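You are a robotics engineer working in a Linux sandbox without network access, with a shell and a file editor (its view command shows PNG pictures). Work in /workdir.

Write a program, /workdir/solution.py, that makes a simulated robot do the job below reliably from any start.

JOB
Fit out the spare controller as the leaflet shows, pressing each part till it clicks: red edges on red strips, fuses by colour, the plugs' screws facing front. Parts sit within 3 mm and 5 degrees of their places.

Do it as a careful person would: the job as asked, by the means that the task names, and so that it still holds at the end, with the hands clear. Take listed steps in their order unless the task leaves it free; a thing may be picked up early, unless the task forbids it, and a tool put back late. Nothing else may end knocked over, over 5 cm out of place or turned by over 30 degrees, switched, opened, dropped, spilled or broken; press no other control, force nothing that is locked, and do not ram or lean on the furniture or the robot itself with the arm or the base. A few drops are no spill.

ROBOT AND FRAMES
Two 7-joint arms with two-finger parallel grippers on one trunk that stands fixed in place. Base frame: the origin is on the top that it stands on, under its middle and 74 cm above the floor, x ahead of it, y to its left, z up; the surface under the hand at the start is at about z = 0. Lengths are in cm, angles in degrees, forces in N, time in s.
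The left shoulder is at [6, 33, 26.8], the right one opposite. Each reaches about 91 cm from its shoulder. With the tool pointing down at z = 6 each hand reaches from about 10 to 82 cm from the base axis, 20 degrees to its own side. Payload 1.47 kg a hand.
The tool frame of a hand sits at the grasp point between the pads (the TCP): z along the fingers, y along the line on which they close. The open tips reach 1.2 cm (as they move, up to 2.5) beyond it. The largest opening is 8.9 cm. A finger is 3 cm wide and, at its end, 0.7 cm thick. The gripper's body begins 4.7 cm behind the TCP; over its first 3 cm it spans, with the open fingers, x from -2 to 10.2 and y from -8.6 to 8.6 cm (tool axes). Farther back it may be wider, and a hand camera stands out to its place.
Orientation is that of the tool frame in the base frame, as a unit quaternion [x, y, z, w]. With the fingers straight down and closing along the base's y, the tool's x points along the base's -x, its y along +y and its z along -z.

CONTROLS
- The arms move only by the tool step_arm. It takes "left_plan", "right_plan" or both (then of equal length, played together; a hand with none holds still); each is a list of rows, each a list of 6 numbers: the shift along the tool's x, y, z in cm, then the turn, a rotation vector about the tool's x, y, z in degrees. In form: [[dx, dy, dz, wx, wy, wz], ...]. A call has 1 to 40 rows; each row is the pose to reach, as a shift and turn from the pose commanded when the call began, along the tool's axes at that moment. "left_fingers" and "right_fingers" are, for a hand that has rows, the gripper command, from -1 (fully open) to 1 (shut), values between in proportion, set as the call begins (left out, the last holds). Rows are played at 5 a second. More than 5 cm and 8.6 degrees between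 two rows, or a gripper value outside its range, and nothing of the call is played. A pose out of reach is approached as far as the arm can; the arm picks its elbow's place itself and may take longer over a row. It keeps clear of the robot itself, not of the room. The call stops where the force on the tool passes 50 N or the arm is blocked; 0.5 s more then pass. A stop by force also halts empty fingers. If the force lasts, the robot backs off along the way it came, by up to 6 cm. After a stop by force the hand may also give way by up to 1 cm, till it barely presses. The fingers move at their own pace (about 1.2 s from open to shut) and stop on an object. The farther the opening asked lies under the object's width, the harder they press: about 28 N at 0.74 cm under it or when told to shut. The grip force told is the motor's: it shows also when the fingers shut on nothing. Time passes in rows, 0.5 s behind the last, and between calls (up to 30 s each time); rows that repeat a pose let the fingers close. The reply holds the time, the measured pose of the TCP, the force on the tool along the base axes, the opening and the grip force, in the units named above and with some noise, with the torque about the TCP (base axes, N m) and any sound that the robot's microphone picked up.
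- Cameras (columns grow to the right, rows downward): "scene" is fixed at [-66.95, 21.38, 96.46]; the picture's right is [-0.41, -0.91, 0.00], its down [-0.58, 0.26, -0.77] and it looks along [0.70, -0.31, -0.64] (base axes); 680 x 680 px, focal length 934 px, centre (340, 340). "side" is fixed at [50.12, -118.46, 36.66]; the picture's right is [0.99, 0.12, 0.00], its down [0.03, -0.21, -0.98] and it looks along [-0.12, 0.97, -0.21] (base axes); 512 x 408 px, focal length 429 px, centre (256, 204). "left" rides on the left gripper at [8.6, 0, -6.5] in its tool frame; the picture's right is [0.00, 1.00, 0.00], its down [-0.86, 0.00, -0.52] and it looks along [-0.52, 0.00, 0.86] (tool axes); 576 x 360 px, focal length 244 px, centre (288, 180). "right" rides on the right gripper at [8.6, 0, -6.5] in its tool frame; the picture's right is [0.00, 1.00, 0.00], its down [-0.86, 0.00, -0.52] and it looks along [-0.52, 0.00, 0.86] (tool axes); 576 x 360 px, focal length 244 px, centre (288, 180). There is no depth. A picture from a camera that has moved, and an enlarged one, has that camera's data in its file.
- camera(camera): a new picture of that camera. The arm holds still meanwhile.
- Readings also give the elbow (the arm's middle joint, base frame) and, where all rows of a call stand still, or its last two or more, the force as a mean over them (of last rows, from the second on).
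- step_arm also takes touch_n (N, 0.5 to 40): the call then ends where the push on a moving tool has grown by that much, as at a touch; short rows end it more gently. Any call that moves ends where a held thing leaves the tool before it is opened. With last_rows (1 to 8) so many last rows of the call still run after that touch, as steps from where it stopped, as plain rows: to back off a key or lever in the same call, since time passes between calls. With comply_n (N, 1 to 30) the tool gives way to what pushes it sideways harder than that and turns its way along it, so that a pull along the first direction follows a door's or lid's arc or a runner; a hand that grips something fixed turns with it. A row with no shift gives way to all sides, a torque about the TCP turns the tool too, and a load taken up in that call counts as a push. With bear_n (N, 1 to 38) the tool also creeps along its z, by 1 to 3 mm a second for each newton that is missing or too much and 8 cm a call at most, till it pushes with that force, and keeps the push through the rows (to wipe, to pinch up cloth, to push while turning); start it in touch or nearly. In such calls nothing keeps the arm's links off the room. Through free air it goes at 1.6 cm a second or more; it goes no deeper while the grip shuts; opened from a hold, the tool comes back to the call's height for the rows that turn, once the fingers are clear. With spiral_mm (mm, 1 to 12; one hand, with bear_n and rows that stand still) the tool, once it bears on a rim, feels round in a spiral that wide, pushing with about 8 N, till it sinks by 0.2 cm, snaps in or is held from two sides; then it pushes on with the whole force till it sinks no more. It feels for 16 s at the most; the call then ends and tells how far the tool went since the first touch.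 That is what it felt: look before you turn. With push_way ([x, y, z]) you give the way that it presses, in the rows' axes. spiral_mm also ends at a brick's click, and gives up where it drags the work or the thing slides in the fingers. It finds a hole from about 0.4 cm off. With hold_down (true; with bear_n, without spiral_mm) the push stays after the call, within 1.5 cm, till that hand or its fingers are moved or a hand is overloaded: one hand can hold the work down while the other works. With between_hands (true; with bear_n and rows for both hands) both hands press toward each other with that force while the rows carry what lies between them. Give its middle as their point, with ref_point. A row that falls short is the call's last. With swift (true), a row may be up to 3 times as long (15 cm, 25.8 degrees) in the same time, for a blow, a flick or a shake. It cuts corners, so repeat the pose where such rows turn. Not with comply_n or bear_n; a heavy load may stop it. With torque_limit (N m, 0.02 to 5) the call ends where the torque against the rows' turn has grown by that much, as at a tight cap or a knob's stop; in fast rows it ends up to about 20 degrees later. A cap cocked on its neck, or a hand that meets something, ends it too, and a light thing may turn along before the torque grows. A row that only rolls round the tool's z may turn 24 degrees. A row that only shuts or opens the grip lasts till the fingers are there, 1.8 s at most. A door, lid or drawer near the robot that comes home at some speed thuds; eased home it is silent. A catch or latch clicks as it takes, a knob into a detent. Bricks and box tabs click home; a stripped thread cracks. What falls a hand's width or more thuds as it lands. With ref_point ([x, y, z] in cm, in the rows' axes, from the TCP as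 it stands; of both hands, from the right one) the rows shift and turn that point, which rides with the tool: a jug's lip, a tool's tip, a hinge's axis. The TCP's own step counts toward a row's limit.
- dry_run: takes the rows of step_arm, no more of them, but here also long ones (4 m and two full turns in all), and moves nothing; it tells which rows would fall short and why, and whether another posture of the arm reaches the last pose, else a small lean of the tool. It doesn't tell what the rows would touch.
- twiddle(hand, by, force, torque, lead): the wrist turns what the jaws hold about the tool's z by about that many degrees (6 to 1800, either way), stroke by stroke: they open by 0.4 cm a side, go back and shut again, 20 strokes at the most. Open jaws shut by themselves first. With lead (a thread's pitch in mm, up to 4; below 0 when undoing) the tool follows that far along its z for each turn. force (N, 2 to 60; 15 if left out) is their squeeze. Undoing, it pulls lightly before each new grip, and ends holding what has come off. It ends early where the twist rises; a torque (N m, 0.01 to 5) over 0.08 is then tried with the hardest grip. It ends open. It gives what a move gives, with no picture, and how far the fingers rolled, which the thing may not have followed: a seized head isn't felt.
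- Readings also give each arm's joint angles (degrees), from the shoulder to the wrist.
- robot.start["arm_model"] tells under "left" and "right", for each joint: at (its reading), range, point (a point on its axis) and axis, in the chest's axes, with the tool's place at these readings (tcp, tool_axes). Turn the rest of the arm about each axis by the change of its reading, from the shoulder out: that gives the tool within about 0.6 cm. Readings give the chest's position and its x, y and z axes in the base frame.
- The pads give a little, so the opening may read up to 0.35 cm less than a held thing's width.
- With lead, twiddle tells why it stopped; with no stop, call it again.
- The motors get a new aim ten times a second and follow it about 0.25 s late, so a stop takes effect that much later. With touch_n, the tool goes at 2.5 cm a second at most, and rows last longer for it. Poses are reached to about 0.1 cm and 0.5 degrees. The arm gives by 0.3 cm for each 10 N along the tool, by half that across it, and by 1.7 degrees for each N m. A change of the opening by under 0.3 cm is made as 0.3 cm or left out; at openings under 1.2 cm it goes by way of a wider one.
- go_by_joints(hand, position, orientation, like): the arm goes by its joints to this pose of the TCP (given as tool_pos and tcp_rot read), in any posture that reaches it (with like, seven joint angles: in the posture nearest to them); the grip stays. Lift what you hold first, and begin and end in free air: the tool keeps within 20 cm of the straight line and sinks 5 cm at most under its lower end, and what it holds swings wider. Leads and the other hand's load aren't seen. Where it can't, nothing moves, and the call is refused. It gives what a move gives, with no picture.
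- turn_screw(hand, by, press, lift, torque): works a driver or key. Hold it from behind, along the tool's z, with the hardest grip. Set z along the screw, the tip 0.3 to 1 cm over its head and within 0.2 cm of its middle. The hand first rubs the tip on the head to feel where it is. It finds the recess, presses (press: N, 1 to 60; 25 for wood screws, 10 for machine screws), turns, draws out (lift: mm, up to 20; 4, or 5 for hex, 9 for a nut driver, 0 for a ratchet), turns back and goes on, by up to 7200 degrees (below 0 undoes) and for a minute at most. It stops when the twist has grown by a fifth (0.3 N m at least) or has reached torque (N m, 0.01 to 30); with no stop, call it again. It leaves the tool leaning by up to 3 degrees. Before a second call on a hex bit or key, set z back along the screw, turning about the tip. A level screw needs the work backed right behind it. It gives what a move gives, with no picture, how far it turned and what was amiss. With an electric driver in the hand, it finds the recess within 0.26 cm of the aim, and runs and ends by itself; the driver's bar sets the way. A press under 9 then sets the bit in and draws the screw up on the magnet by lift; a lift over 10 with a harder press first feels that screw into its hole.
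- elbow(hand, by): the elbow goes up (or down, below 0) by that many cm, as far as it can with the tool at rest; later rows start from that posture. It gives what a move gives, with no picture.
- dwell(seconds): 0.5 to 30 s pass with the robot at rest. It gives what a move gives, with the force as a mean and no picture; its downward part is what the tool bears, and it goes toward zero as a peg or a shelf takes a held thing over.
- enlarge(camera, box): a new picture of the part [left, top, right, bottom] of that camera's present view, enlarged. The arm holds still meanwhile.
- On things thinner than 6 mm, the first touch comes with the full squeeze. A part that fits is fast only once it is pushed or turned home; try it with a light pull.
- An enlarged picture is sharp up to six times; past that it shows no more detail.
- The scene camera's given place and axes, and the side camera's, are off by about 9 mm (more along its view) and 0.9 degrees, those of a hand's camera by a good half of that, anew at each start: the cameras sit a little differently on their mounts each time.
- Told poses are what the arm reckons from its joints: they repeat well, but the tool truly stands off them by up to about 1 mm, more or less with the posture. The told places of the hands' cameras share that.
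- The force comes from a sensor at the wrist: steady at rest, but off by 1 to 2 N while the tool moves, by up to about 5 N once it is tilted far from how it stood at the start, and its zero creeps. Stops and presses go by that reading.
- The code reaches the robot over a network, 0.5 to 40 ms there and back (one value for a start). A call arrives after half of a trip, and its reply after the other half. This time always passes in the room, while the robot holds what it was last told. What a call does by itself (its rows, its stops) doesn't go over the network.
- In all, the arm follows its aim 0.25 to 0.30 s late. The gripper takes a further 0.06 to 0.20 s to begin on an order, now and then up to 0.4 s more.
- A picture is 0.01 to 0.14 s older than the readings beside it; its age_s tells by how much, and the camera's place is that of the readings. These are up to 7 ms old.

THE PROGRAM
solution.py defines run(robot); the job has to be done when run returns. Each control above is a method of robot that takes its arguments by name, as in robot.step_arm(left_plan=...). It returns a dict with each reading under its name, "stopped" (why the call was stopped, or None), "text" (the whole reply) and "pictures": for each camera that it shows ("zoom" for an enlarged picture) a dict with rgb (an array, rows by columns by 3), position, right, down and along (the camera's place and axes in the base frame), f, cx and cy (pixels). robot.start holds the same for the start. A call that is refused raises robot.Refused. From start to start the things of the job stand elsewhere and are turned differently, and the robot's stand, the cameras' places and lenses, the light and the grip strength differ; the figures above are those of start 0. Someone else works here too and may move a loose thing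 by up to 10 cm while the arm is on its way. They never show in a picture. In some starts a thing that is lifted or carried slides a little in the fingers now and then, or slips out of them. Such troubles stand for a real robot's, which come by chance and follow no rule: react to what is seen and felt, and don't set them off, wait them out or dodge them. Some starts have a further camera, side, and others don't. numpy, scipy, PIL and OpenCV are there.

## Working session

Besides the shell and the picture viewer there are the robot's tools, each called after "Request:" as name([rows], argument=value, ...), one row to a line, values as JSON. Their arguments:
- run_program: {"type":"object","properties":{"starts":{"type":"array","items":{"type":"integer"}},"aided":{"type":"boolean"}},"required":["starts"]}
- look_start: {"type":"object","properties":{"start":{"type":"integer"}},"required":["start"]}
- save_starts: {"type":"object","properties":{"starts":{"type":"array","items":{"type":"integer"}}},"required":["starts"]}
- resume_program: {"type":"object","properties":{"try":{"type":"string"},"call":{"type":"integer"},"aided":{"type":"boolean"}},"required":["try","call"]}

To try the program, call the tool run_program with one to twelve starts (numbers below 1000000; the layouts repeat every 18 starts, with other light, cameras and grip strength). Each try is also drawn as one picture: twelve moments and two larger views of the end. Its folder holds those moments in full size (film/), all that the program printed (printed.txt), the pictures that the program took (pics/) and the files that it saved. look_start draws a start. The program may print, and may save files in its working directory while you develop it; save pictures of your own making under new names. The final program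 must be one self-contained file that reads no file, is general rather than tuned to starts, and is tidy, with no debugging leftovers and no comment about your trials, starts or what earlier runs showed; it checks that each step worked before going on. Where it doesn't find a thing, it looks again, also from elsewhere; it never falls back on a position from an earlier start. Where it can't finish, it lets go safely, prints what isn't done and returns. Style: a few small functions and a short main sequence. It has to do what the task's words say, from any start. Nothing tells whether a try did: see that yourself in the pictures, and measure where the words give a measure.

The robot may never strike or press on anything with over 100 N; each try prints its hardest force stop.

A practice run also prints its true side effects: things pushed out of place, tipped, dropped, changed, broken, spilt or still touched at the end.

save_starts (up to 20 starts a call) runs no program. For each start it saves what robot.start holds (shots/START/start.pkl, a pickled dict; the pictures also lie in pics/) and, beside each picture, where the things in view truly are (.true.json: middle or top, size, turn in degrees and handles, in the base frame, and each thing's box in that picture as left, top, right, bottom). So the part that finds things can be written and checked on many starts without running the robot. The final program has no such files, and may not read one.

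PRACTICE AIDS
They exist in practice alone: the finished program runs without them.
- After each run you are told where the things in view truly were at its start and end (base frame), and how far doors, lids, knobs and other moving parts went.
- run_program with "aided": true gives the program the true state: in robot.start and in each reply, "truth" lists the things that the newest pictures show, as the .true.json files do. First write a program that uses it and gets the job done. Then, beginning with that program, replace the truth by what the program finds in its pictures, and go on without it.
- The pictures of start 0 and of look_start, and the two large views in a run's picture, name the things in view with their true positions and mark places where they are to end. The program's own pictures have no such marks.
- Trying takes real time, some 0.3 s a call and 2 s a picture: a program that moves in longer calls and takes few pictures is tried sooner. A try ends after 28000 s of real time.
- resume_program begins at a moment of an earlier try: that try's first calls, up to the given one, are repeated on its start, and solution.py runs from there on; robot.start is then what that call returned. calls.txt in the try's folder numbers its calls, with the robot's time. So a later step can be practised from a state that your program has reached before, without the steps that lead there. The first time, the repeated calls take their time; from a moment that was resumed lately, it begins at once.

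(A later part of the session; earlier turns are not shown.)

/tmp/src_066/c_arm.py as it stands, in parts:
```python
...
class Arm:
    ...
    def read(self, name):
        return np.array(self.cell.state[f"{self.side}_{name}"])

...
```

```bash
cd /workdir && cat src/b_parts.py src/b_models.py && grep -n -A60 "FITTED plug" runs/066_start96/dbg.txt | tail -120
```

```text
# ---------------------------------------------------------------- parts and ways to hold them

class Grip:
    """The tool's pose in the part's frame, and the width that the fingers close on."""

    def __init__(self, tool, width, cost):
        self.tool, self.width, self.cost = tool, width, cost


def grip_at(axis, width, tip, lean, flip, cost):
    """Fingers closing along the part's x or y, their tips at `tip`, leaning away from straight down."""
    tool = shift(*tip) @ turn("z", 90 * (axis == "x")) @ turn("y", lean) @ DOWN @ turn("z", 180 * flip)
    return Grip(tool @ shift(0, 0, -tip_length(width)), width, cost)


def top_grips(*ways):
    """Grips for fitting, from (axis, width, height of the tips), the best first."""
    return [grip_at(axis, width, (0, 0, height), 0, flip, k) for k, (axis, width, height) in enumerate(ways) for flip in (0, 1)]


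def low_grips(ceiling, *ways, leans=(90, 105)):
    """Grips from the side or from below that leave the part free above `ceiling`, from (axis, width, reach past the middle)."""
    grips = []
    for (axis, width, reach), flip in itertools.product(ways, (0, 1)):
        grips.append(grip_at(axis, width, (0, 0, ceiling), 180, flip, 1))
        for side, lean in itertools.product(BOTH, leans):
            tip = turn("z", 90 * (axis == "x")) @ shift(-side * reach, 0, ceiling) @ turn("y", side * lean) @ shift(side * 1.55, 0, 0)
            grips.append(grip_at(axis, width, tip[:3, 3], side * lean, flip, (lean - leans[0]) / 10))
    return grips


class Part:
    """A part: its seat on the controller, how deep it goes in, its ways to lie on the bench and to be held."""

    def __init__(self, name, colour, model, seat, depth, rests, top, low, symmetry=1, pad_x=0, span=0, pushes=(20, 24)):
        self.name, self.colour, self.model, self.depth, self.top, self.low = name, colour, model, depth, top, low
        self.pad = np.array([pad_x, 0, model.high[:, 2].max()])     # where finger tips may press on it ...
        self.span = span            # ... and how far apart
        self.pushes = pushes        # the forces with which it may be pressed while in the fingers
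        self.seats = [shift(*seat) @ turn("z", 360 * k / symmetry) for k in range(symmetry)]
        self.rests = [model.lying(turn(axis, angle)) for axis, angle in rests]
        sizes = (model.high - model.low)[model.colour == COLOURS.index(colour)]
        self.area = (sizes * np.roll(sizes, 1, 1)).sum() / 2    # how much of its colour shows, on average
        self.fitted = False
        self.left_at = None         # its pose, if it was left loose in its socket


def part_list():
    """The parts in the leaflet's order."""
    upright, upturned, sides = [("x", 0)], [("x", 180)], [("x", -90), ("x", 90), ("y", -90), ("y", 90)]
    parts = [Part(f"stepper driver {k + 1}", "blue", driver_model(), (x, .8, 1.47), .58,
                  [("y", -105), ("y", 105), ("x", -106), ("x", 106)] + upright + upturned,
                  top_grips(("y", 1.3, 1.15), ("y", 1.3, 1.5)), low_grips(1.2, ("y", 2.03, .5), ("x", 1.56, .7)))
             for k, x in enumerate(DRIVER_X)]
    parts.append(Part("processor board", "black", processor_model(), (-5.4, -4, 1.46), .59, upright + upturned,
                      top_grips(("x", 5.05, .42)), low_grips(1.1, ("y", 2.85, 0)), pad_x=-.3, pushes=()))
    parts.append(Part("relay", "orange", relay_model(), (.8, -4, 1.38), .82, sides[::2] + upright + upturned,
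                      top_grips(("x", 2.27, 1.6), ("x", 2.27, 2.2), ("y", 1.72, 2.2)), low_grips(1.85, ("x", 2.27, .55), ("y", 1.72, .8)),
                      symmetry=2))
    for colour, x in FUSE_X.items():
        fuse = Part(f"{colour} fuse", colour, fuse_model(colour), (x, -4, 1.435), .655, [("y", -87)],
                    top_grips(("y", 1.85, .9), ("y", 1.85, 1.42), ("x", .5, .9)), low_grips(1.2, ("y", 1.8, .2), leans=[87]), symmetry=2)
        fuse.rests.append(shift(0, 0, .5))
        parts.append(fuse)
    for poles, x in PLUG_X.items():
        length = poles * .508
        parts.append(Part(f"{poles}-pole plug", "green", plug_model(poles), (x, 5, 1.32), .78, upright + sides + upturned,
                          top_grips(("x", length, 1.05), ("x", length, 1.52), ("y", 1.3, 1.05)),
                          low_grips(1.27, ("x", length, .4), ("y", 1.3, length / 2 - .3))))
    by_deck = [grip_at("y", 4.82, (x, 0, 4.1), 180, flip, 1) for x in BOTH * 4.3 for flip in (0, 1)]
    by_deck += [Grip(shift(x, side * .9, 3.65) @ turn("x", side * 90) @ turn("z", flip) @ shift(0, 0, -tip_length(.3)), .3, 1)
                for x in BOTH * 4.8 for side in BOTH for flip in (0, 180)]
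    parts.append(Part("fan bridge", "white", bridge_model(), (0, .8, 1.3), .9, upright + upturned + sides[:1],
                      top_grips(("y", 4.82, 3.15)), by_deck, symmetry=2, span=3.7))
    parts.append(Part("fan", "black", fan_model(), (0, .8, 5.1), .5, upright + upturned,
                      top_grips(("x", 3.99, .7), ("y", 3.99, .7)), low_grips(1.2, ("x", 3.99, 0), ("y", 3.99, 0)), symmetry=4))
    return parts
# ---------------------------------------------------------------- the things of the job
# The controller's frame has x to the right and y to the back, as in the leaflet's view from above.
# A part's frame is turned like the controller's once the part is fitted, with z = 0 at its lowest point.

PCB_TOP = 1.2
DRIVER_X = row(5, 2.8)
PLUG_X = {3: -5.6, 4: -0.8, 6: 5.0}
FUSE_X = dict(red=4.6, yellow=7.4)


def controller_model():
    z = PCB_TOP
    pieces = box("pcb", 0, 0, 17.3, 12.7, 0, z + .03) + walls("tray", 0, 0, (18, 13.4), (17.3, 12.7), 0, 1.58)
    pieces += boxes("tray", BOTH * 10.1, [0], 2.2, 2.4, 0, .4) + boxes("metal", DRIVER_X, [.8], .45, .45, z, 1.95)
    for colour, side in (("red", -1), ("black", 1)):
        pieces += boxes(colour, DRIVER_X + side * .635, [.8], .377, 2.144, z, 2.05)
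        pieces += box(colour, -5.4, -4 + side * 1.27, 3.92, .377, z, 2.05)
        pieces += walls("black", .8 + side * .6, -4, (1.2, 2.1), (.135, 1.045), z, 2.2)
        pieces += walls("tray", side * 8.1, .8, (1.0, 4.19), (.44, 3.635), z, 2.2)
    for poles, x in PLUG_X.items():
        pieces += walls("green", x, 5, (poles * .508 + .19, 1.095), (poles * .508 - .125, .775), z, 2.1)
    for colour, x in FUSE_X.items():
        pieces += walls("black", x, -4, (.745, 2.09), (.14, 1.52), z, 2.09) + box(colour, x, -4, 1.935, 3.23, z, z + .035)
    return Model(pieces)


def driver_model():
    return Model(box("red", -.637, 0, .286, 2.03, .58, 1.0) + box("black", .637, 0, .286, 2.03, .58, .83)
                 + box("white", .143, 0, 1.274, 2.03, .83, 1.0) + box("blue", 0, 0, .87, 1.3, 1.0, 2.29)
                 + boxes("gold", BOTH * .635, row(8, .254), .07, .07, 0, .58))


def processor_model():
    return Model(box("black", 0, 0, 4.99, 2.85, .84, 1.0) + box("red", 0, -1.27, 3.83, .33, .59, 1.01)
                 + box("black", 0, 1.27, 3.83, .26, .59, .84) + box("metal", .9, 0, 1.8, 1.6, 1.0, 1.3)
                 + box("metal", -2.25, 0, .69, .87, 1.0, 1.27) + boxes("gold", row(15, .254), BOTH * 1.27, .07, .07, 0, .59))


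def relay_model():
    return Model(box("orange", 0, 0, 2.27, 1.72, .82, 3.19) + boxes("gold", BOTH * .6, BOTH * .3, .07, .36, 0, .82))


def fuse_model(colour):
    return Model(box(colour, 0, 0, .36, 1.78, .655, 1.71) + box(colour, 0, 0, .5, 1.88, 1.71, 1.885)
                 + boxes("metal", [0], BOTH * .46, .07, .517, 0, .655))


def plug_model(poles):
    length, xs = poles * .508, row(poles, .508)
    return Model(box("green", 0, 0, length - .015, 1.285, .78, 2.06) + box("green", 0, 0, length - .19, .7, 0, .78)
                 + boxes("metal", xs, [-.69], .28, .1, 1.3, 1.58) + boxes("black", xs, [.105], .32, .4, 2.0, 2.063))


def bridge_model():
    return Model(boxes("white", BOTH * 8.1, [0], .37, 3.52, 0, 3.5) + boxes("white", BOTH * 7.8, [0], 1.02, 4.82, 3.5, 3.8)
                 + boxes("white", [0], BOTH * 1.98, 14.58, .86, 3.5, 3.8) + boxes("white", BOTH * 2.5, [0], 1.26, 3.1, 3.5, 3.8)
                 + walls("white", 0, 0, (4.68, 4.68), (4.08, 4.08), 3.8, 4.3))


def fan_model():
    return Model(box("black", 0, 0, 3.99, 3.99, 0, 1.48) + boxes("white", [0], [0], 1.45, .8, 1.48, 1.49)
                 + boxes("white", [0], [0], .8, 1.45, 1.48, 1.49))


CONTROLLER = controller_model()
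LITTER = Model(box("table", 0, 0, 400, 400, -10, 4.4))     # the layer in which loose parts may lie
LEAFLET_HEIGHT, LEAFLET_SLOPE = 27, 1.95


# ---------------------------------------------------------------- the robot's own shape

DOWN = turn("y", 180)
CAMERA = np.array([[0, -.856, -.517, 8.62], [1, 0, 0, 0], [0, -.517, .856, -6.5], [0, 0, 0, 1]])
FULL_OPENING = 8.9
MAST = Model(box("black", 0, 0, 9.8, 6, 0, 9) + box("black", 0, 0, 6, 9.8, 0, 9) + box("black", 0, 0, 8, 8, 0, 9)
             + box("black", -2, 0, 18.5, 5.4, 8.5, 12) + box("black", -2, 0, 6, 4.4, 12, 40) + box("black", -6, 0, 10, 6, 40, 90))
PALM = Model(box("white", 0, 0, 6.4, 9, -8, -4) + box("white", 0, 0, 7.6, 10.4, -18, -8)
             + box("black", -4.9, 0, 2.6, 3.6, -12.3, -8) + box("black", 8.9, 0, 3.4, 3.2, -10.2, -6.4))


def tip_length(opening):
    """How far the finger tips reach beyond the TCP; the linkage swings them forward as they shut."""
    return np.sqrt(5.5 ** 2 - (opening / 2 - .9) ** 2) - 3


@functools.lru_cache
def finger_model(opening, travel=0):
    """Both fingers; `travel` adds the room that each sweeps as it shuts."""
    half, tip = opening / 2, tip_length(opening)
    return Model(boxes("black", [0], BOTH * (half + .33 - travel / 2), 3.1, .66 + travel, tip - 4, tip)
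                 + boxes("black", [0], BOTH * (half + 1), 1.6, .7, tip - 4, tip - .45)
                 + boxes("black", [0], BOTH * (half + 1.4), 3.1, 2.4, tip - 6.5, tip - 4)
                 + boxes("black", [0], BOTH * (half + 3.3), 1.4, 1.6, tip - 9, tip - 4.5))
```

```bash
cd /workdir && cat src/c_arm.py
```

```text
# ---------------------------------------------------------------- arms

LIFT = 7            # how far above a grip the hand arrives and leaves
# Extra room from obstacles for each of Chain.balls: the elbow may swing by itself, and the shoulder stays where it is.
BERTH = np.array([-9, -9, 4, 4, -9, 0, 1, 3, 3, 2, 0, 0, 0, 0, 0, 0])


class Chain:
    """Kinematics of one arm, for many postures at once."""

    def __init__(self, model, chest):
        self.at, self.axis = np.array(model["at"]), np.array(model["axis"])
        self.low, self.high = np.array(model["range"]).T
        self.low[1] = -75                   # leaning back further, the arm may change its posture unasked
        self.hand = np.sign(self.axis[0, 2])    # the arms are mirror images
        self.point = np.array(model["point"]) + chest
        self.tool = shift(*np.add(model["tcp"], chest))
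        self.tool[:3, :3] = Rotation.from_matrix(np.transpose(model["tool_axes"])).as_matrix()

    def forward(self, postures):
        """The tool poses, and the points and axes of the joints."""
        turns = (np.atleast_2d(postures) - self.at)[:, :, None] * self.axis
        spin = Rotation.from_rotvec(turns.reshape(-1, 3), degrees=True).as_matrix().reshape(-1, 7, 3, 3)
        links = np.tile(np.eye(4), (len(spin), 7, 1, 1))
        links[..., :3, :3], links[..., :3, 3] = spin, self.point - np.einsum("njab,jb->nja", spin, self.point)
        for joint in range(1, 7):
            links[:, joint] = links[:, joint - 1] @ links[:, joint]
        points, axes = (np.einsum("njab,jb->nja", links[..., :3, :3], v) for v in (self.point, self.axis))
        return links[:, 6] @ self.tool, points + links[..., :3, 3], axes

    def solve(self, goals, postures, relax=1.0, steps=30):
        """Damped least squares; while `relax` acts, the joints drift off their ends and the elbow keeps its swing."""
        q = np.array(postures, float)
        swing = q[:, 2].copy()
        for step in range(steps):
            tool, points, axes = self.forward(q)
            spin = Rotation.from_matrix(goals[..., :3, :3] @ tool[:, :3, :3].transpose(0, 2, 1)).as_rotvec()
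            error = np.c_[(goals[..., :3, 3] - tool[:, :3, 3]) / 30, spin][..., None]
            jt = np.concatenate([np.cross(axes, tool[:, None, :3, 3] - points) / 30, axes], 2)
            j = jt.transpose(0, 2, 1)
            pull = .6 * (np.clip(q, self.low + 25, self.high - 25) - q) + np.outer(swing - q[:, 2], np.eye(7)[2]) * .1
            pull = np.radians(pull)[..., None] * relax * (step < steps - 5)
            move = (pull + jt @ np.linalg.solve(j @ jt + 1e-3 * np.eye(6), error - j @ pull))[..., 0]
            q += np.degrees(move) / np.maximum(1, 2 * abs(move).max(1))[:, None]
            q[:, ::2] = (q[:, ::2] + 180) % 360 - 180 if relax else q[:, ::2]
            q[:, 1::2] = np.clip(q, self.low, self.high)[:, 1::2]
        return q, (norm(error[..., 0], axis=1) < 2e-3) & (self.leeway(q).min(1) > (7 if relax else 2))

    def leeway(self, postures):
        return np.minimum(postures - self.low, self.high - postures)

    def postures(self, goals):
        """Postures that reach the goals, and the number of the goal that each one reaches."""
        shapes = np.array([(0, 0, 0, 110, 0, 80, 0), (0, 0, 0, 110, 75, 50, 0), (-40, -20, 45, 150, 35, 50, 0),
                           (-75, -15, 65, 160, -148, -35, 0), (-75, 15, 80, 155, 148, -30, 0)])
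        shapes = np.vstack([shapes, shapes[1:] * [-1, 1, -1, 1, -1, 1, 1]])
        seeds = np.vstack([shapes + self.hand * heading(goal[:3, 3] - self.point[0]) * np.eye(7)[0] for goal in goals])
        index = np.repeat(np.arange(len(goals)), len(shapes))
        rolls = (inv(self.forward(seeds)[0]) @ np.array(goals)[index])[:, :2, :2]
        seeds[:, 6] = self.hand * np.degrees(np.arctan2(rolls[:, 1, 0] - rolls[:, 0, 1], rolls[:, 0, 0] + rolls[:, 1, 1]))
        q, solved = self.solve(np.array(goals)[index], seeds)
        return q[solved], index[solved]

    def balls(self, postures):
        """Tool poses, and centres and radii of balls that cover the arm from the shoulder to the wrist."""
        tool, p, axes = self.forward(postures)
        spans = [(0, 2, (.2, .45, .7, .9), 7.5), (3, 4, (.15, .3, .45), 7.5), (3, 4, (.6, .8, 1), 6), (4, 6, (.35,), 6)]
        balls = [(p[:, joint] + side * reach * axes[:, joint], radius) for joint, reach, radius in ((1, 5, 7), (3, 7, 7)) for side in BOTH]
        balls += [(p[:, a] + t * (p[:, b] - p[:, a]), radius) for a, b, ts, radius in spans for t in ts]
        balls += [(p[:, 6] - 8 * tool[:, :3, 2], 5.5)]
        return tool, np.stack([centre for centre, _ in balls], 1), np.array([radius for _, radius in balls])


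class Arm:
    """One arm with its gripper and camera."""

    def __init__(self, cell, side):
        self.cell, self.side = cell, side
        self.chain = Chain(cell.state["arm_model"][side], cell.state["chest position"])
        self.base = self.chain.point[0] * [1, 1, 0]
        self.target = self.pose     # the pose last commanded, from which rows count
        self.mount = np.eye(4)      # how the camera sits off its told place
        self.balance = None         # gains that take out the camera's colour cast
        self.part = None            # what the fingers hold ...
        self.held = None            # ... and its pose in the tool frame

    def read(self, name):
        return np.array(self.cell.state[f"{self.side}_{name}"])

    @property
    def other(self):
        return next(arm for arm in self.cell.arms if arm is not self)

    @property
    def joints(self):
        return self.read("joint angles")

    @property
    def opening(self):
        return float(self.read("opening"))

    @property
    def pose(self):
        pose = shift(*self.read("tool_pos"))
        pose[:3, :3] = Rotation.from_quat(self.read("tcp_rot")).as_matrix()
        return pose

    def clearance(self, postures, obstacles, other=None, opening=None, sway=1):
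        """For each posture, the least distance to the obstacles, the arms' bases and the other arm (in posture `other`)."""
        tool, centres, radii = self.chain.balls(postures)
        shape = [PALM.skin(4), finger_model(opening or self.opening).skin(3.5)]
        if self.part:
            shape.append(carry(self.held, self.part.model.hull.skin(3)))
        points = np.concatenate([carry(tool, np.vstack(shape)), centres], 1)
        pad = np.r_[np.zeros(points.shape[1] - len(radii)), radii]
        berth = np.r_[np.zeros(points.shape[1] - len(radii)), radii + BERTH * sway]
        gaps = [model.distance(carry(inv(pose), points)) - berth for model, pose in obstacles]
        for arm in self.cell.arms:
            column = norm(points - np.clip(points, arm.base, arm.chain.point[0]), axis=-1) - pad
            gaps.append(column - 7 if arm is not self else np.delete(column - 5.3, np.s_[-len(radii):-5], 1))
        gaps += [np.delete(norm(points - centres[:, [k]], axis=-1) - 6 - pad, np.s_[-len(radii):-2], 1) for k in (0, 1, 4, 5)]
        if other is not False:
            tool, centres, radii = self.other.chain.balls(self.other.joints if other is None else other)
            gaps += [norm(points - centres[:, [k]], axis=-1) - radius - pad for k, radius in enumerate(radii)]
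            gaps += [model.distance(carry(inv(tool), points)) - pad for model in (PALM, finger_model(self.other.opening))]
        return np.min([gap.min(1) for gap in gaps], 0)

    def route(self, goal):
        """Postures to pass on a clear way to the goal posture, or None."""
        start, obstacles = self.joints, self.cell.obstacles()
        ends = self.clearance([start, goal], obstacles) - .3

        def clear(a, b):
            steps = np.linspace(a, b, int(abs(b - a).max() / 4) + 3)
            margin = np.min([end + abs(steps - q).max(1) / 15 for end, q in zip(ends, (start, goal))], 0)
            return (self.clearance(steps, obstacles) > np.minimum(margin, 2)).all()

        if clear(start, goal):
            return [goal]
        spread = np.random.default_rng(0).normal(size=(240, 7)) * np.linspace(.2, 1.4, 240)[:, None]
        middles = start + np.resize([.5, .2, .8], 240)[:, None] * (goal - start)
        vias = np.clip(middles + spread * [35, 25, 15, 25, 25, 30, 50], self.chain.low + 15, self.chain.high - 15)
        vias = vias[self.clearance(vias, obstacles) > 3]
        firsts, lasts = [], []
        for via in vias[np.argsort(norm(vias - start, axis=1) + norm(vias - goal, axis=1))][:60]:
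            there, on = clear(start, via), clear(via, goal)
            if there and on:
                return [via, goal]
            firsts, lasts = firsts + [via] * int(there), lasts + [via] * int(on)
        return next(([a, b, goal] for a in firsts[:6] for b in lasts[:6] if clear(a, b)), None)

    def swing(self, posture):
        """Goes straight to a posture by the joints, in halves where the tool's way bows much. False if it ends elsewhere."""
        start = self.joints
        tools = self.chain.forward(np.linspace(start, posture, 9))[0]
        if norm((tools - np.linspace(tools[0], tools[-1], 9))[:, :3, 3], axis=1).max() < 6:
            try:
                reply = self.cell.call("go_by_joints", hand=self.side, position=tools[-1, :3, 3].tolist(), like=posture.tolist(),
                                       orientation=Rotation.from_matrix(tools[-1, :3, :3]).as_quat().tolist())
                self.part and dev.P('   CARRY', self.side, tools[0, :3, 3].round(), tools[-1, :3, 3].round(), 'top %.0f' % tools[:, 2, 3].max(), 'now', self.pose[:3, 3].round(), 'dq %.0f' % abs(posture - start).max())  # dev
                self.target = self.pose if reply["stopped"] else tools[-1]
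                self.cell.check_hold(reply)
                if reply["stopped"]:
                    raise Trouble(f"the {self.side} arm met something on its way")
                miss, lean = self.joints - posture, np.radians(posture[1])
                miss[[0, 2]] = miss[0] + miss[2] * np.cos(lean), miss[2] * np.sin(lean)     # these joints line up at no lean
                if abs(miss).max() > 25: dev.P('FLIP', self.side, start, posture, self.joints)  # dev
                return abs(miss).max() < 30
            except self.cell.robot.Refused:
                dev.P('REFUSED', self.side, start, posture)  # dev
                if abs(posture - start).max() < 12:
                    return False
        return self.swing((start + posture) / 2) and self.swing(posture)

    def travel(self, posture):
        """Goes to a posture by a clear way. False if it can't."""
        for _ in range(3):
            vias = self.route(posture)
            if vias is None:
                break
            if all(self.swing(via) for via in vias):
                return True
        return False

    def strain(self, postures):
        """How cramped postures are."""
        ends = np.maximum(0, 25 - self.chain.leeway(postures)).sum(1)
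        return (abs(postures[:, 2]) + np.maximum(0, abs(postures[:, 4]) - 90) + ends * 3) / 70

    def options(self, goals, costs=0, margin=1.5, other=None, opening=None):
        """The clear ways to stand at the goals, as (cost, number of the goal, posture), the cheapest first."""
        q, index = self.chain.postures(goals)
        if not len(q):
            return []
        room = self.clearance(q, self.cell.obstacles(), other, opening)
        cost = self.strain(q) + abs(q - self.joints).max(1) / 150 + np.resize(costs, len(goals))[index] + np.maximum(0, 3 - room) / 4
        cost += self.cell.random.random(len(q)) * self.cell.setbacks
        return [(cost[k], index[k], q[k]) for k in np.argsort(cost) if room[k] > margin]

    def can_advance(self, posture, goal, opening):
        """Whether the tool can go on from a posture to a goal close by. The nearer a joint is to its end, the further the elbow may swing."""
        q, solved = self.chain.solve(goal, [posture], relax=0, steps=8)
        sway = np.interp(self.chain.leeway(np.vstack([posture, q])).min(), (7, 9, 20), (6, 2.5, 1))
        return solved[0] and self.clearance(q, self.cell.tall, False, opening, sway)[0] > (.4 if self.cell.setbacks < 2 else 0)

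    def park(self, other=None):
        """Goes high up and near its own base, well clear of the other arm (in posture `other`). False if it can't."""
        now, shapes = self.joints, ((-48, 128, 100), (-42, 100, 120), (-35, 60, 80))
        spots = np.array([(bearing, lean, 0, elbow, 0, wrist, np.clip(now[6], -90, 90))
                          for lean, elbow, wrist in shapes for bearing in (-15, -45, 15, 0, 40, -80, -120)])
        room, away = self.clearance(spots, self.cell.obstacles(), other), abs(spots - now).max(1)
        cost = np.where(away < 3, -9, np.arange(len(spots)) * .13 + away / 100) + np.maximum(0, 10 - room) / 3
        return any(away[k] < 3 or self.travel(spots[k]) for k in np.argsort(cost + 99 * (room < .8))[:8] if room[k] > .8)

    def go(self, posture):
        """Sends the other arm out of the way and goes to a posture. False if it can't."""
        return (self.other.park(posture) or self.park() and self.other.park(posture)) and self.travel(posture)

    def step(self, rows, **options):
        reply = self.cell.call("step_arm", **{self.side + "_plan": np.array(rows, float).tolist()}, **options)
        goal = self.target @ twist(rows[-1])
        lag = untwist(inv(goal) @ self.pose)
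        if "bear_n" in options or norm(lag[:2]) > .25 or norm(lag[3:]) > 1.5:
            self.target = self.pose
        else:
            self.target = goal @ shift(0, 0, lag[2] * bool(reply["stopped"] or abs(lag[2]) > .25))
        self.cell.check_hold(reply)
        return reply

    def move(self, goal, pace=2.5, **options):
        """Moves the tool in a straight line, by `pace` cm a row at the most. False if it doesn't get there."""
        way = untwist(inv(self.target) @ goal)
        count = int(np.clip(np.ceil(max(norm(way[:3]) / pace, norm(way[3:]) / 7)), 1, 39))
        reply = self.step([way * min(1, (k + 1) / count) for k in range(count + 1)], **options)
        return not reply["stopped"] and norm((goal - self.pose)[:3, 3]) < .3

    def approach(self, goal):
        """Moves to a pose close to things, gently enough to stop at a touch."""
        self.move(goal, touch_n=8)
        if norm((goal - self.pose)[:3, 3]) > .6:
            raise Trouble(f"the {self.side} hand was held up on its way")

    def line_up(self, goal):
        """Moves to a pose in free air, and nudges the tool till its sticky joints have it there."""
        self.move(goal)
        for tolerance in [.035] * 4 + [.08] * 4:
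            miss = (goal - self.pose)[:3, 3]
            if norm(miss[:2]) > tolerance:
                self.move(shift(*miss * .8) @ self.target)
        self.target = self.pose

    def fingers(self, opening):
        self.step([[0] * 6], **{self.side + "_fingers": float(np.clip(1 - 2 * opening / FULL_OPENING, -1, 1))})

    def rise(self, height=LIFT):
        self.move(shift(0, 0, height) @ self.target, pace=1.5)

    def enlarged(self, middle, share):
        """An enlarged picture of a share of the view's width; its middle is given in shares of the view, too."""
        frame, half = np.array(self.cell.start["pictures"][self.side]["rgb"].shape[1::-1]), np.clip(share, 1 / 6, 1) / 2
        middle = np.clip(middle, half, 1 - half)
        corners = np.r_[(middle - half) * frame, (middle + half) * frame].round().astype(int).tolist()
        return View(self.cell.call("enlarge", camera=self.side, box=corners)["pictures"]["zoom"], self)

    def picture(self, target=None, width=None):
        """A picture from this hand; with a target, enlarged to show `width` cm round it."""
        if target is None:
            return View(self.cell.call("camera", camera=self.side)["pictures"][self.side], self)
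        lens = self.cell.start["pictures"][self.side]
        x, y, depth = carry(inv(self.pose @ CAMERA @ self.mount), np.array(target, float))
        scale = lens["f"] / depth / np.array(lens["rgb"].shape[1::-1])
        return self.enlarged(.5 + scale * [x, y], width * scale[1])

    def aim(self, target, distance, elevations, bearings=range(0, 360, 30), rolls=(0,), drawback=lambda camera: 0):
        """Points the camera at a target. A bearing is the way it looks, seen from above; the first elevation is preferred.

        `drawback` adds to the cost of a camera's pose. False if the hand can't get there.
        """
        angles = list(itertools.product(elevations, bearings, rolls))
        cameras = [shift(*target) @ turn("z", bearing + 90) @ turn("x", 90 + elevation) @ shift(0, 0, -distance) @ turn("z", roll)
                   for elevation, bearing, roll in angles]
        costs = [abs(angle[0] - elevations[0]) / 8 + drawback(camera) for angle, camera in zip(angles, cameras)]
        return any(self.travel(posture) for _, _, posture in self.options(cameras @ inv(CAMERA @ self.mount), costs)[:8])
```

```bash
cd /workdir && tail -60 runs/066_start96/dbg.txt | cut -c1-220
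```

```text
watch True hidden 0.00 own 0.00 bearing -55
track [[0.03, -0.01, 0.04, -0.25, -0.05, -0.04], [-0.03, 0.0, -0.06, 0.05, 0.0, -0.03], [0.03, 0.02, -0.0, 0.04, -0.02, 0.02]] [0.579 0.685 0.633 0.795]
   [o057]
track [[0.0, -0.0, 0.0, -0.04, -0.01, 0.0], [-0.03, 0.0, -0.06, 0.05, 0.01, -0.03], [0.03, 0.01, -0.01, 0.05, -0.03, 0.02]] [0.571 0.68  0.626 0.792]
   [o058]
lined [-0.01 -0.    1.14 -0.    0.03 -0.05] rim 0.9 seat [0.  0.8 1.3]
  bear 5 0 {} [-0.02  0.79  1.32] [-1.7 -1.9  8.1] t=2024
  bear 15 0 {} [-0.    0.79  1.31] [ 1.8 -0.3 13.9] t=2026
  bear 20 0 {} [-0.    0.79  1.3 ] [ 0.  -0.4 21. ] t=2028
  bear 24 0 {} [-0.    0.8   1.29] [ 1.  -1.4 24.8] t=2030
  bear 2 0 {} [-0.02  0.76  1.35] [4.  0.4 1.8] t=2032
track [[0.0, 0.01, 0.22, -0.06, -0.01, -0.03], [-0.03, 0.05, -0.06, 0.01, -0.01, -0.05], [0.03, 0.05, 0.03, 0.06, -0.0, 0.04]] [0.542 0.724 0.645 0.772]
   [o059]
seated [-0.   -0.01  0.05 -0.06  0.01  0.03] proud 0.06 False
  bear 15 0 {} [-0.02  1.35  7.87] [ 2.6  3.2 13.4] t=2046
  bear 22 0 {} [-0.03  1.98  7.5 ] [ 6.   4.3 17.1] t=2049
   ~ step_arm #1114 t=2050.6 ['heard: snap', 'stopped in row 6 (right hand): the force on the tool passed its limit at 50 N (the readings are from']
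   BUMP {'bear_n': 28, 'push_way': [0.0, 0.0, 1.0], 'comply_n': 1} [('left_tool_pos', [31.68, -3.7, 16.27]), ('left_wrist_force', [-1.3, 0.5, 0.7]), ('left_joint angles', [48.7, -7.1, 1.0, 141.5, 32.9, 34.4, 104.1]), ('r
  bear 28 0 {} [-0.06  2.04  6.21] [0.4 0.5 4.2] t=2051
  bear 28 0 {} [-0.05  2.07  6.05] [-0.6  1.9 27.5] t=2053
  bear 2 0 {} [-0.04  2.    6.34] [ 2.7 -1.   4.4] t=2055
   ~ step_arm #1117 t=2056.4 ['stopped in row 3 (right hand): the force on the tool passed its limit at 55 N (the readings are from']
   BUMP {} [('left_tool_pos', [31.68, -3.7, 16.27]), ('left_wrist_force', [-1.4, 0.4, 0.7]), ('left_joint angles', [48.7, -7.1, 1.0, 141.5, 32.9, 34.4, 104.1]), ('right_tool_pos', [30.81, -15.78, 7.39]), ('right_wrist_fo
track [[0.01, 0.01, 0.07, -0.22, -0.04, 0.14], [-0.04, 0.03, -0.04, 0.05, 0.02, -0.05], [0.03, 0.04, 0.02, 0.06, -0.01, 0.04]] [0.618 0.68  0.556 0.793]
   [o060]
seated [ 0.01 -0.01 -0.07 -0.22  0.04 -0.14] proud -0.05 True
FITTED fan bridge True t=2059
===== fan t=2058.8 cpu 781
  guess fan [ 63.  -38.6  -0.1  -0.2  -0.4  83.9] share 0.76 alike 11.76 of 34.52
  guess fan [ 63.  -38.6  -0.1  -0.5  -0.2 173.9] share 0.76 alike 11.76 of 34.52
  guess fan [ 63.  -38.6  -0.1   0.4  -0.2 -96.1] share 0.76 alike 11.76 of 34.52
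  guess fan [ 63.  -38.6  -0.1   0.1  -0.3  -6.1] share 0.76 alike 11.76 of 34.52
  guess fan [ 63.  -38.6   1.4 133.7 120.3   0.5] share 0.76 alike 10.51 of 34.51
  guess fan [ 63.  -38.6   1.4   9.5 179.4   0.2] share 0.75 alike 10.51 of 34.50
  guess fan [  63.   -38.6    1.4 -120.1  133.6   -0.3] share 0.75 alike 10.51 of 34.50
  guess fan [  63.   -38.6    1.4 -179.6    9.5   -0.5] share 0.76 alike 10.51 of 34.51
inspect right [ 62.9 -38.7   1. ] fan quality 0.76 t=2076 False
ways ['1.0 r top 1.4', '2.0 r top 1.4', '2.5 r top 1.4', '2.6 r top 1.4']
hover right [ 0.03 -0.06 -0.01 -0.25  0.02  0.02] share 0.74 tilt 1
grasp 4.0 3.99 20.4 [ 1.3  0.5 -0.6]
   CARRY right [ 63. -39.  10.] [ 48. -22.  15.] top 15 now [ 48. -22.  15.] dq 29
   CARRY right [ 48. -22.  15.] [ 30. -17.  13.] top 15 now [ 30. -17.  13.] dq 29
track [[-0.08, -0.03, 0.05, 0.17, -0.8, 0.38], [-0.0, -0.0, 0.0, 0.0, -0.0, 0.0]] [0.682]
   [o061]
watch True hidden 0.25 own 0.00 bearing -125
track [[0.06, -0.0, -0.0, 0.54, 0.19, 0.57], [-0.02, -0.02, 0.0, 0.05, 0.0, -0.05], [-0.0, 0.05, 0.05, 0.01, 0.01, 0.06]] [0.579 0.684 0.557 0.796]
   [o062]
track [[0.03, 0.0, -0.03, 0.74, 0.29, 0.57], [-0.02, -0.02, 0.02, 0.04, -0.01, -0.04], [-0.02, 0.06, 0.06, 0.05, 0.02, 0.04]] [0.546 0.679 0.596 0.788]
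   [o063]
lined [ 0.   -0.03  0.71 -0.06 -0.05  0.12] rim 0.5 seat [0.  0.8 5.1]
  bear 5 0 {} [0.01 0.67 5.22] [ 1.7  0.3 -0.5] t=2126
   ~ step_arm #1163 t=2128.0 ['heard: snap']
  bear 15 0 {} [-0.02  0.68  4.87] [-0.9 -1.1 15. ] t=2128
  bear 15 0 {} [-0.02  0.68  4.87] [ 0.2  1.3 13.7] t=2130
  bear 15 0 {} [-0.02  0.68  4.86] [ 0.4  1.3 13.9] t=2132
  bear 2 0 {} [-0.01  0.68  4.86] [1.9 2.5 1.9] t=2134
track [[-0.06, 0.0, 0.08, 0.03, -0.03, -0.55], [-0.05, -0.02, 0.01, 0.08, -0.06, -0.06], [-0.01, 0.02, 0.04, 0.02, 0.12, 0.01]] [0.764 0.736 0.614 0.756]
   [o064]
seated [ 0.   -0.06 -0.08 -0.04  0.03  0.55] proud -0.08 True
FITTED fan True t=2137
```

```bash
cd /workdir && for f in runs/06[3-6]_start*/dbg.txt; do python3 - "$f" <<'E'
import sys,re
L=open(sys.argv[1]).read().split('\n')
# print sequences after 'seated' lines containing bear (press on top)
out=[];cur=None
for l in L:
    if l.startswith('seated'):
        cur=[l[:90]]
    elif cur is not None and l.strip().startswith('bear'):
        m=re.search(r'bear (\d+) \d \{.*?\} \[(.*?)\]',l)
        cur.append(m.group(1)+':'+','.join(m.group(2).split()))
    elif l.startswith('FITTED'):
        if cur and len(cur)>1: out.append(cur)
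        if out:
            if 'bridge' in l: 
                for c in out: print(sys.argv[1][5:16], l[:30], c)
        out=[];cur=None
    if l.startswith('seated') : pass
E
done; grep -h -B14 "FITTED fan bridge" runs/06[3-6]_start*/dbg.txt | grep -E "bear|FITTED|seated" | cut -c1-110 | awk '{printf "%s | ", $2" "$3" "$4; if ($1=="FITTED") print ""}' | cut -c1-250
```

```text
5 0 {} | 15 0 {} | 20 0 {} | 24 0 {} | 24 0 {} | 2 0 {} | [-0. 0. -0.09 | fan bridge True | 
2 0 {} | [-0.02 0.02 0.04 | 15 0 {} | 22 0 {} | 28 0 {} | 33 0 {} | 33 0 {} | 2 0 {} | [-0. 0.03 -0.09 | fan bridge True | 
5 0 {} | 15 0 {} | 20 0 {} | 24 0 {} | 24 0 {} | 2 0 {} | [ 0. -0. | fan bridge True | 
5 0 {} | 15 0 {} | 20 0 {} | 24 0 {} | 24 0 {} | 2 0 {} | [-0. 0. -0.08 | fan bridge True | 
5 0 {} | 15 0 {} | 20 0 {} | 20 0 {} | 2 0 {} | [-0.01 -0. -0.09 | fan bridge True | 
5 0 {} | 15 0 {} | 20 0 {} | 24 0 {} | 24 0 {} | 2 0 {} | [ 0. 0.01 | fan bridge True | 
5 0 {} | 15 0 {} | 20 0 {} | 20 0 {} | 2 0 {} | [ 0.01 -0.02 | fan bridge True | 
5 0 {} | 15 0 {} | 20 0 {} | 24 0 {} | 24 0 {} | 2 0 {} | [-0.01 0. -0.08 | fan bridge True | 
5 0 {} | 15 0 {} | 20 0 {} | 20 0 {} | 2 0 {} | [ 0.01 -0.02 | fan bridge True | 
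5 0 {} | 15 0 {} | 20 0 {} | 20 0 {} | 2 0 {} | [-0. -0.03 -0.08 | fan bridge True | 
5 0 {} | 15 0 {} | 20 0 {} | 20 0 {} | 2 0 {} | [ 0.01 0.02 | fan bridge True | 
5 0 {} | 15 0 {} | 20 0 {} | 20 0 {} | 2 0 {} | [-0.01 -0.03 -0.09 | fan bridge True | 
24 0 {} | 2 0 {} | [ 0.02 0. | 15 0 {} | 22 0 {} | 28 0 {} | 28 0 {} | 2 0 {} | [-0. 0.02 -0.08 | fan bridge True | 
5 0 {} | 15 0 {} | 20 0 {} | 20 0 {} | 2 0 {} | [-0.01 0. -0.08 | fan bridge True | 
5 0 {} | 15 0 {} | 20 0 {} | 20 0 {} | 2 0 {} | [-0. 0.02 -0.1 | fan bridge True | 
5 0 {} | 15 0 {} | 20 0 {} | 20 0 {} | 2 0 {} | [ 0.01 0.02 | fan bridge True | 
5 0 {} | 15 0 {} | 20 0 {} | 20 0 {} | 2 0 {} | [-0.01 -0.03 -0.09 | fan bridge True | 
24 0 {} | 2 0 {} | [-0.03 0. 0.04 | 15 0 {} | 22 0 {} | 22 0 {} | 2 0 {} | [-0.02 -0.02 -0.07 | fan bridge True | 
5 0 {} | 15 0 {} | 20 0 {} | 24 0 {} | 24 0 {} | 2 0 {} | [ 0. -0.01 | fan bridge True | 
5 0 {} | 15 0 {} | 20 0 {} | 20 0 {} | 2 0 {} | [-0. -0.03 -0.08 | fan bridge True | 
5 0 {} | 15 0 {} | 20 0 {} | 20 0 {} | 2 0 {} | [-0.01 -0. -0.09 | fan bridge True | 
5 0 {} | 15 0 {} | 20 0 {} | 20 0 {} | 2 0 {} | [-0.01 0.01 -0.09 | fan bridge True | 
24 0 {} | 2 0 {} | [-0.03 0.02 0.04 | 15 0 {} | 22 0 {} | 28 0 {} | 28 0 {} | 2 0 {} | [ 0. -0. | fan bridge True | 
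5 0 {} | 15 0 {} | 20 0 {} | 20 0 {} | 2 0 {} | [-0.01 0.01 -0.08 | fan bridge True | 
5 0 {} | 15 0 {} | 20 0 {} | 20 0 {} | 2 0 {} | [ 0. -0. | fan bridge True | 
5 0 {} | 15 0 {} | 20 0 {} | 20 0 {} | 2 0 {} | [ 0. 0.03 | fan bridge True | 
[-0. -0.01 0.05 | 15 0 {} | 22 0 {} | {'bear_n': 28, 'push_way': | 28 0 {} | 28 0 {} | 2 0 {} | [ 0.01 -0.01 | fan bridge True | 
2 0 {} | [ 0.02 -0.03 | 15 0 {} | 22 0 {} | 28 0 {} | 28 0 {} | 2 0 {} | [ 0.01 -0.02 | fan bridge True | 
5 0 {} | 15 0 {} | 20 0 {} | 20 0 {} | 2 0 {} | [ 0.01 0.02 | fan bridge True | 
2 0 {} | [-0.02 0.02 0.04 | 15 0 {} | 22 0 {} | 28 0 {} | 28 0 {} | 2 0 {} | [-0.01 0.01 -0.08 | fan bridge True | 
```

```bash
cd /workdir && python3 - <<'E'
import glob,re,numpy as np,collections
stat=collections.defaultdict(list)
for f in sorted(glob.glob('runs/0[56]*_start*/dbg.txt')):
    part=None;cur=None
    for l in open(f):
        if l.startswith('====='): part=l[6:].split(' t=')[0]; cur=None
        if l.startswith('seated') or l.startswith('FITTED') or l.startswith('TROUBLE'):
            if cur: stat[re.sub(r' ?\d-?(pole)? ?','',part)].append((f[5:17],cur))
            cur=[] if l.startswith('seated') else None
        elif cur is not None and l.startswith('  bear'):
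            m=re.search(r'bear (\d+) \d \{.*?\} \[(.*?)\] \[(.*?)\]',l)
            cur.append((int(m.group(1)),np.array(m.group(2).split(),float),np.array(m.group(3).split(),float)))
for p,v in stat.items():
    d=[max(np.linalg.norm((c[1]-cur[0][1])[:2]) for c in cur) for _,cur in v]
    print(p,len(v),'drift pct',np.percentile(d,[50,90,100]).round(2),'maxforce',collections.Counter(max(c[0] for c in cur) for _,cur in v))
    for (f,cur),dd in zip(v,d):
        if dd>.25 or 'bridge' in p: print('   ',f,' '.join('%d:%s f%s'%(c[0],c[1],c[2].round()) for c in cur))
E
```

```text
Traceback (most recent call last):
  File "<stdin>", line 8, in <module>
TypeError: expected string or bytes-like object, got 'NoneType'
```

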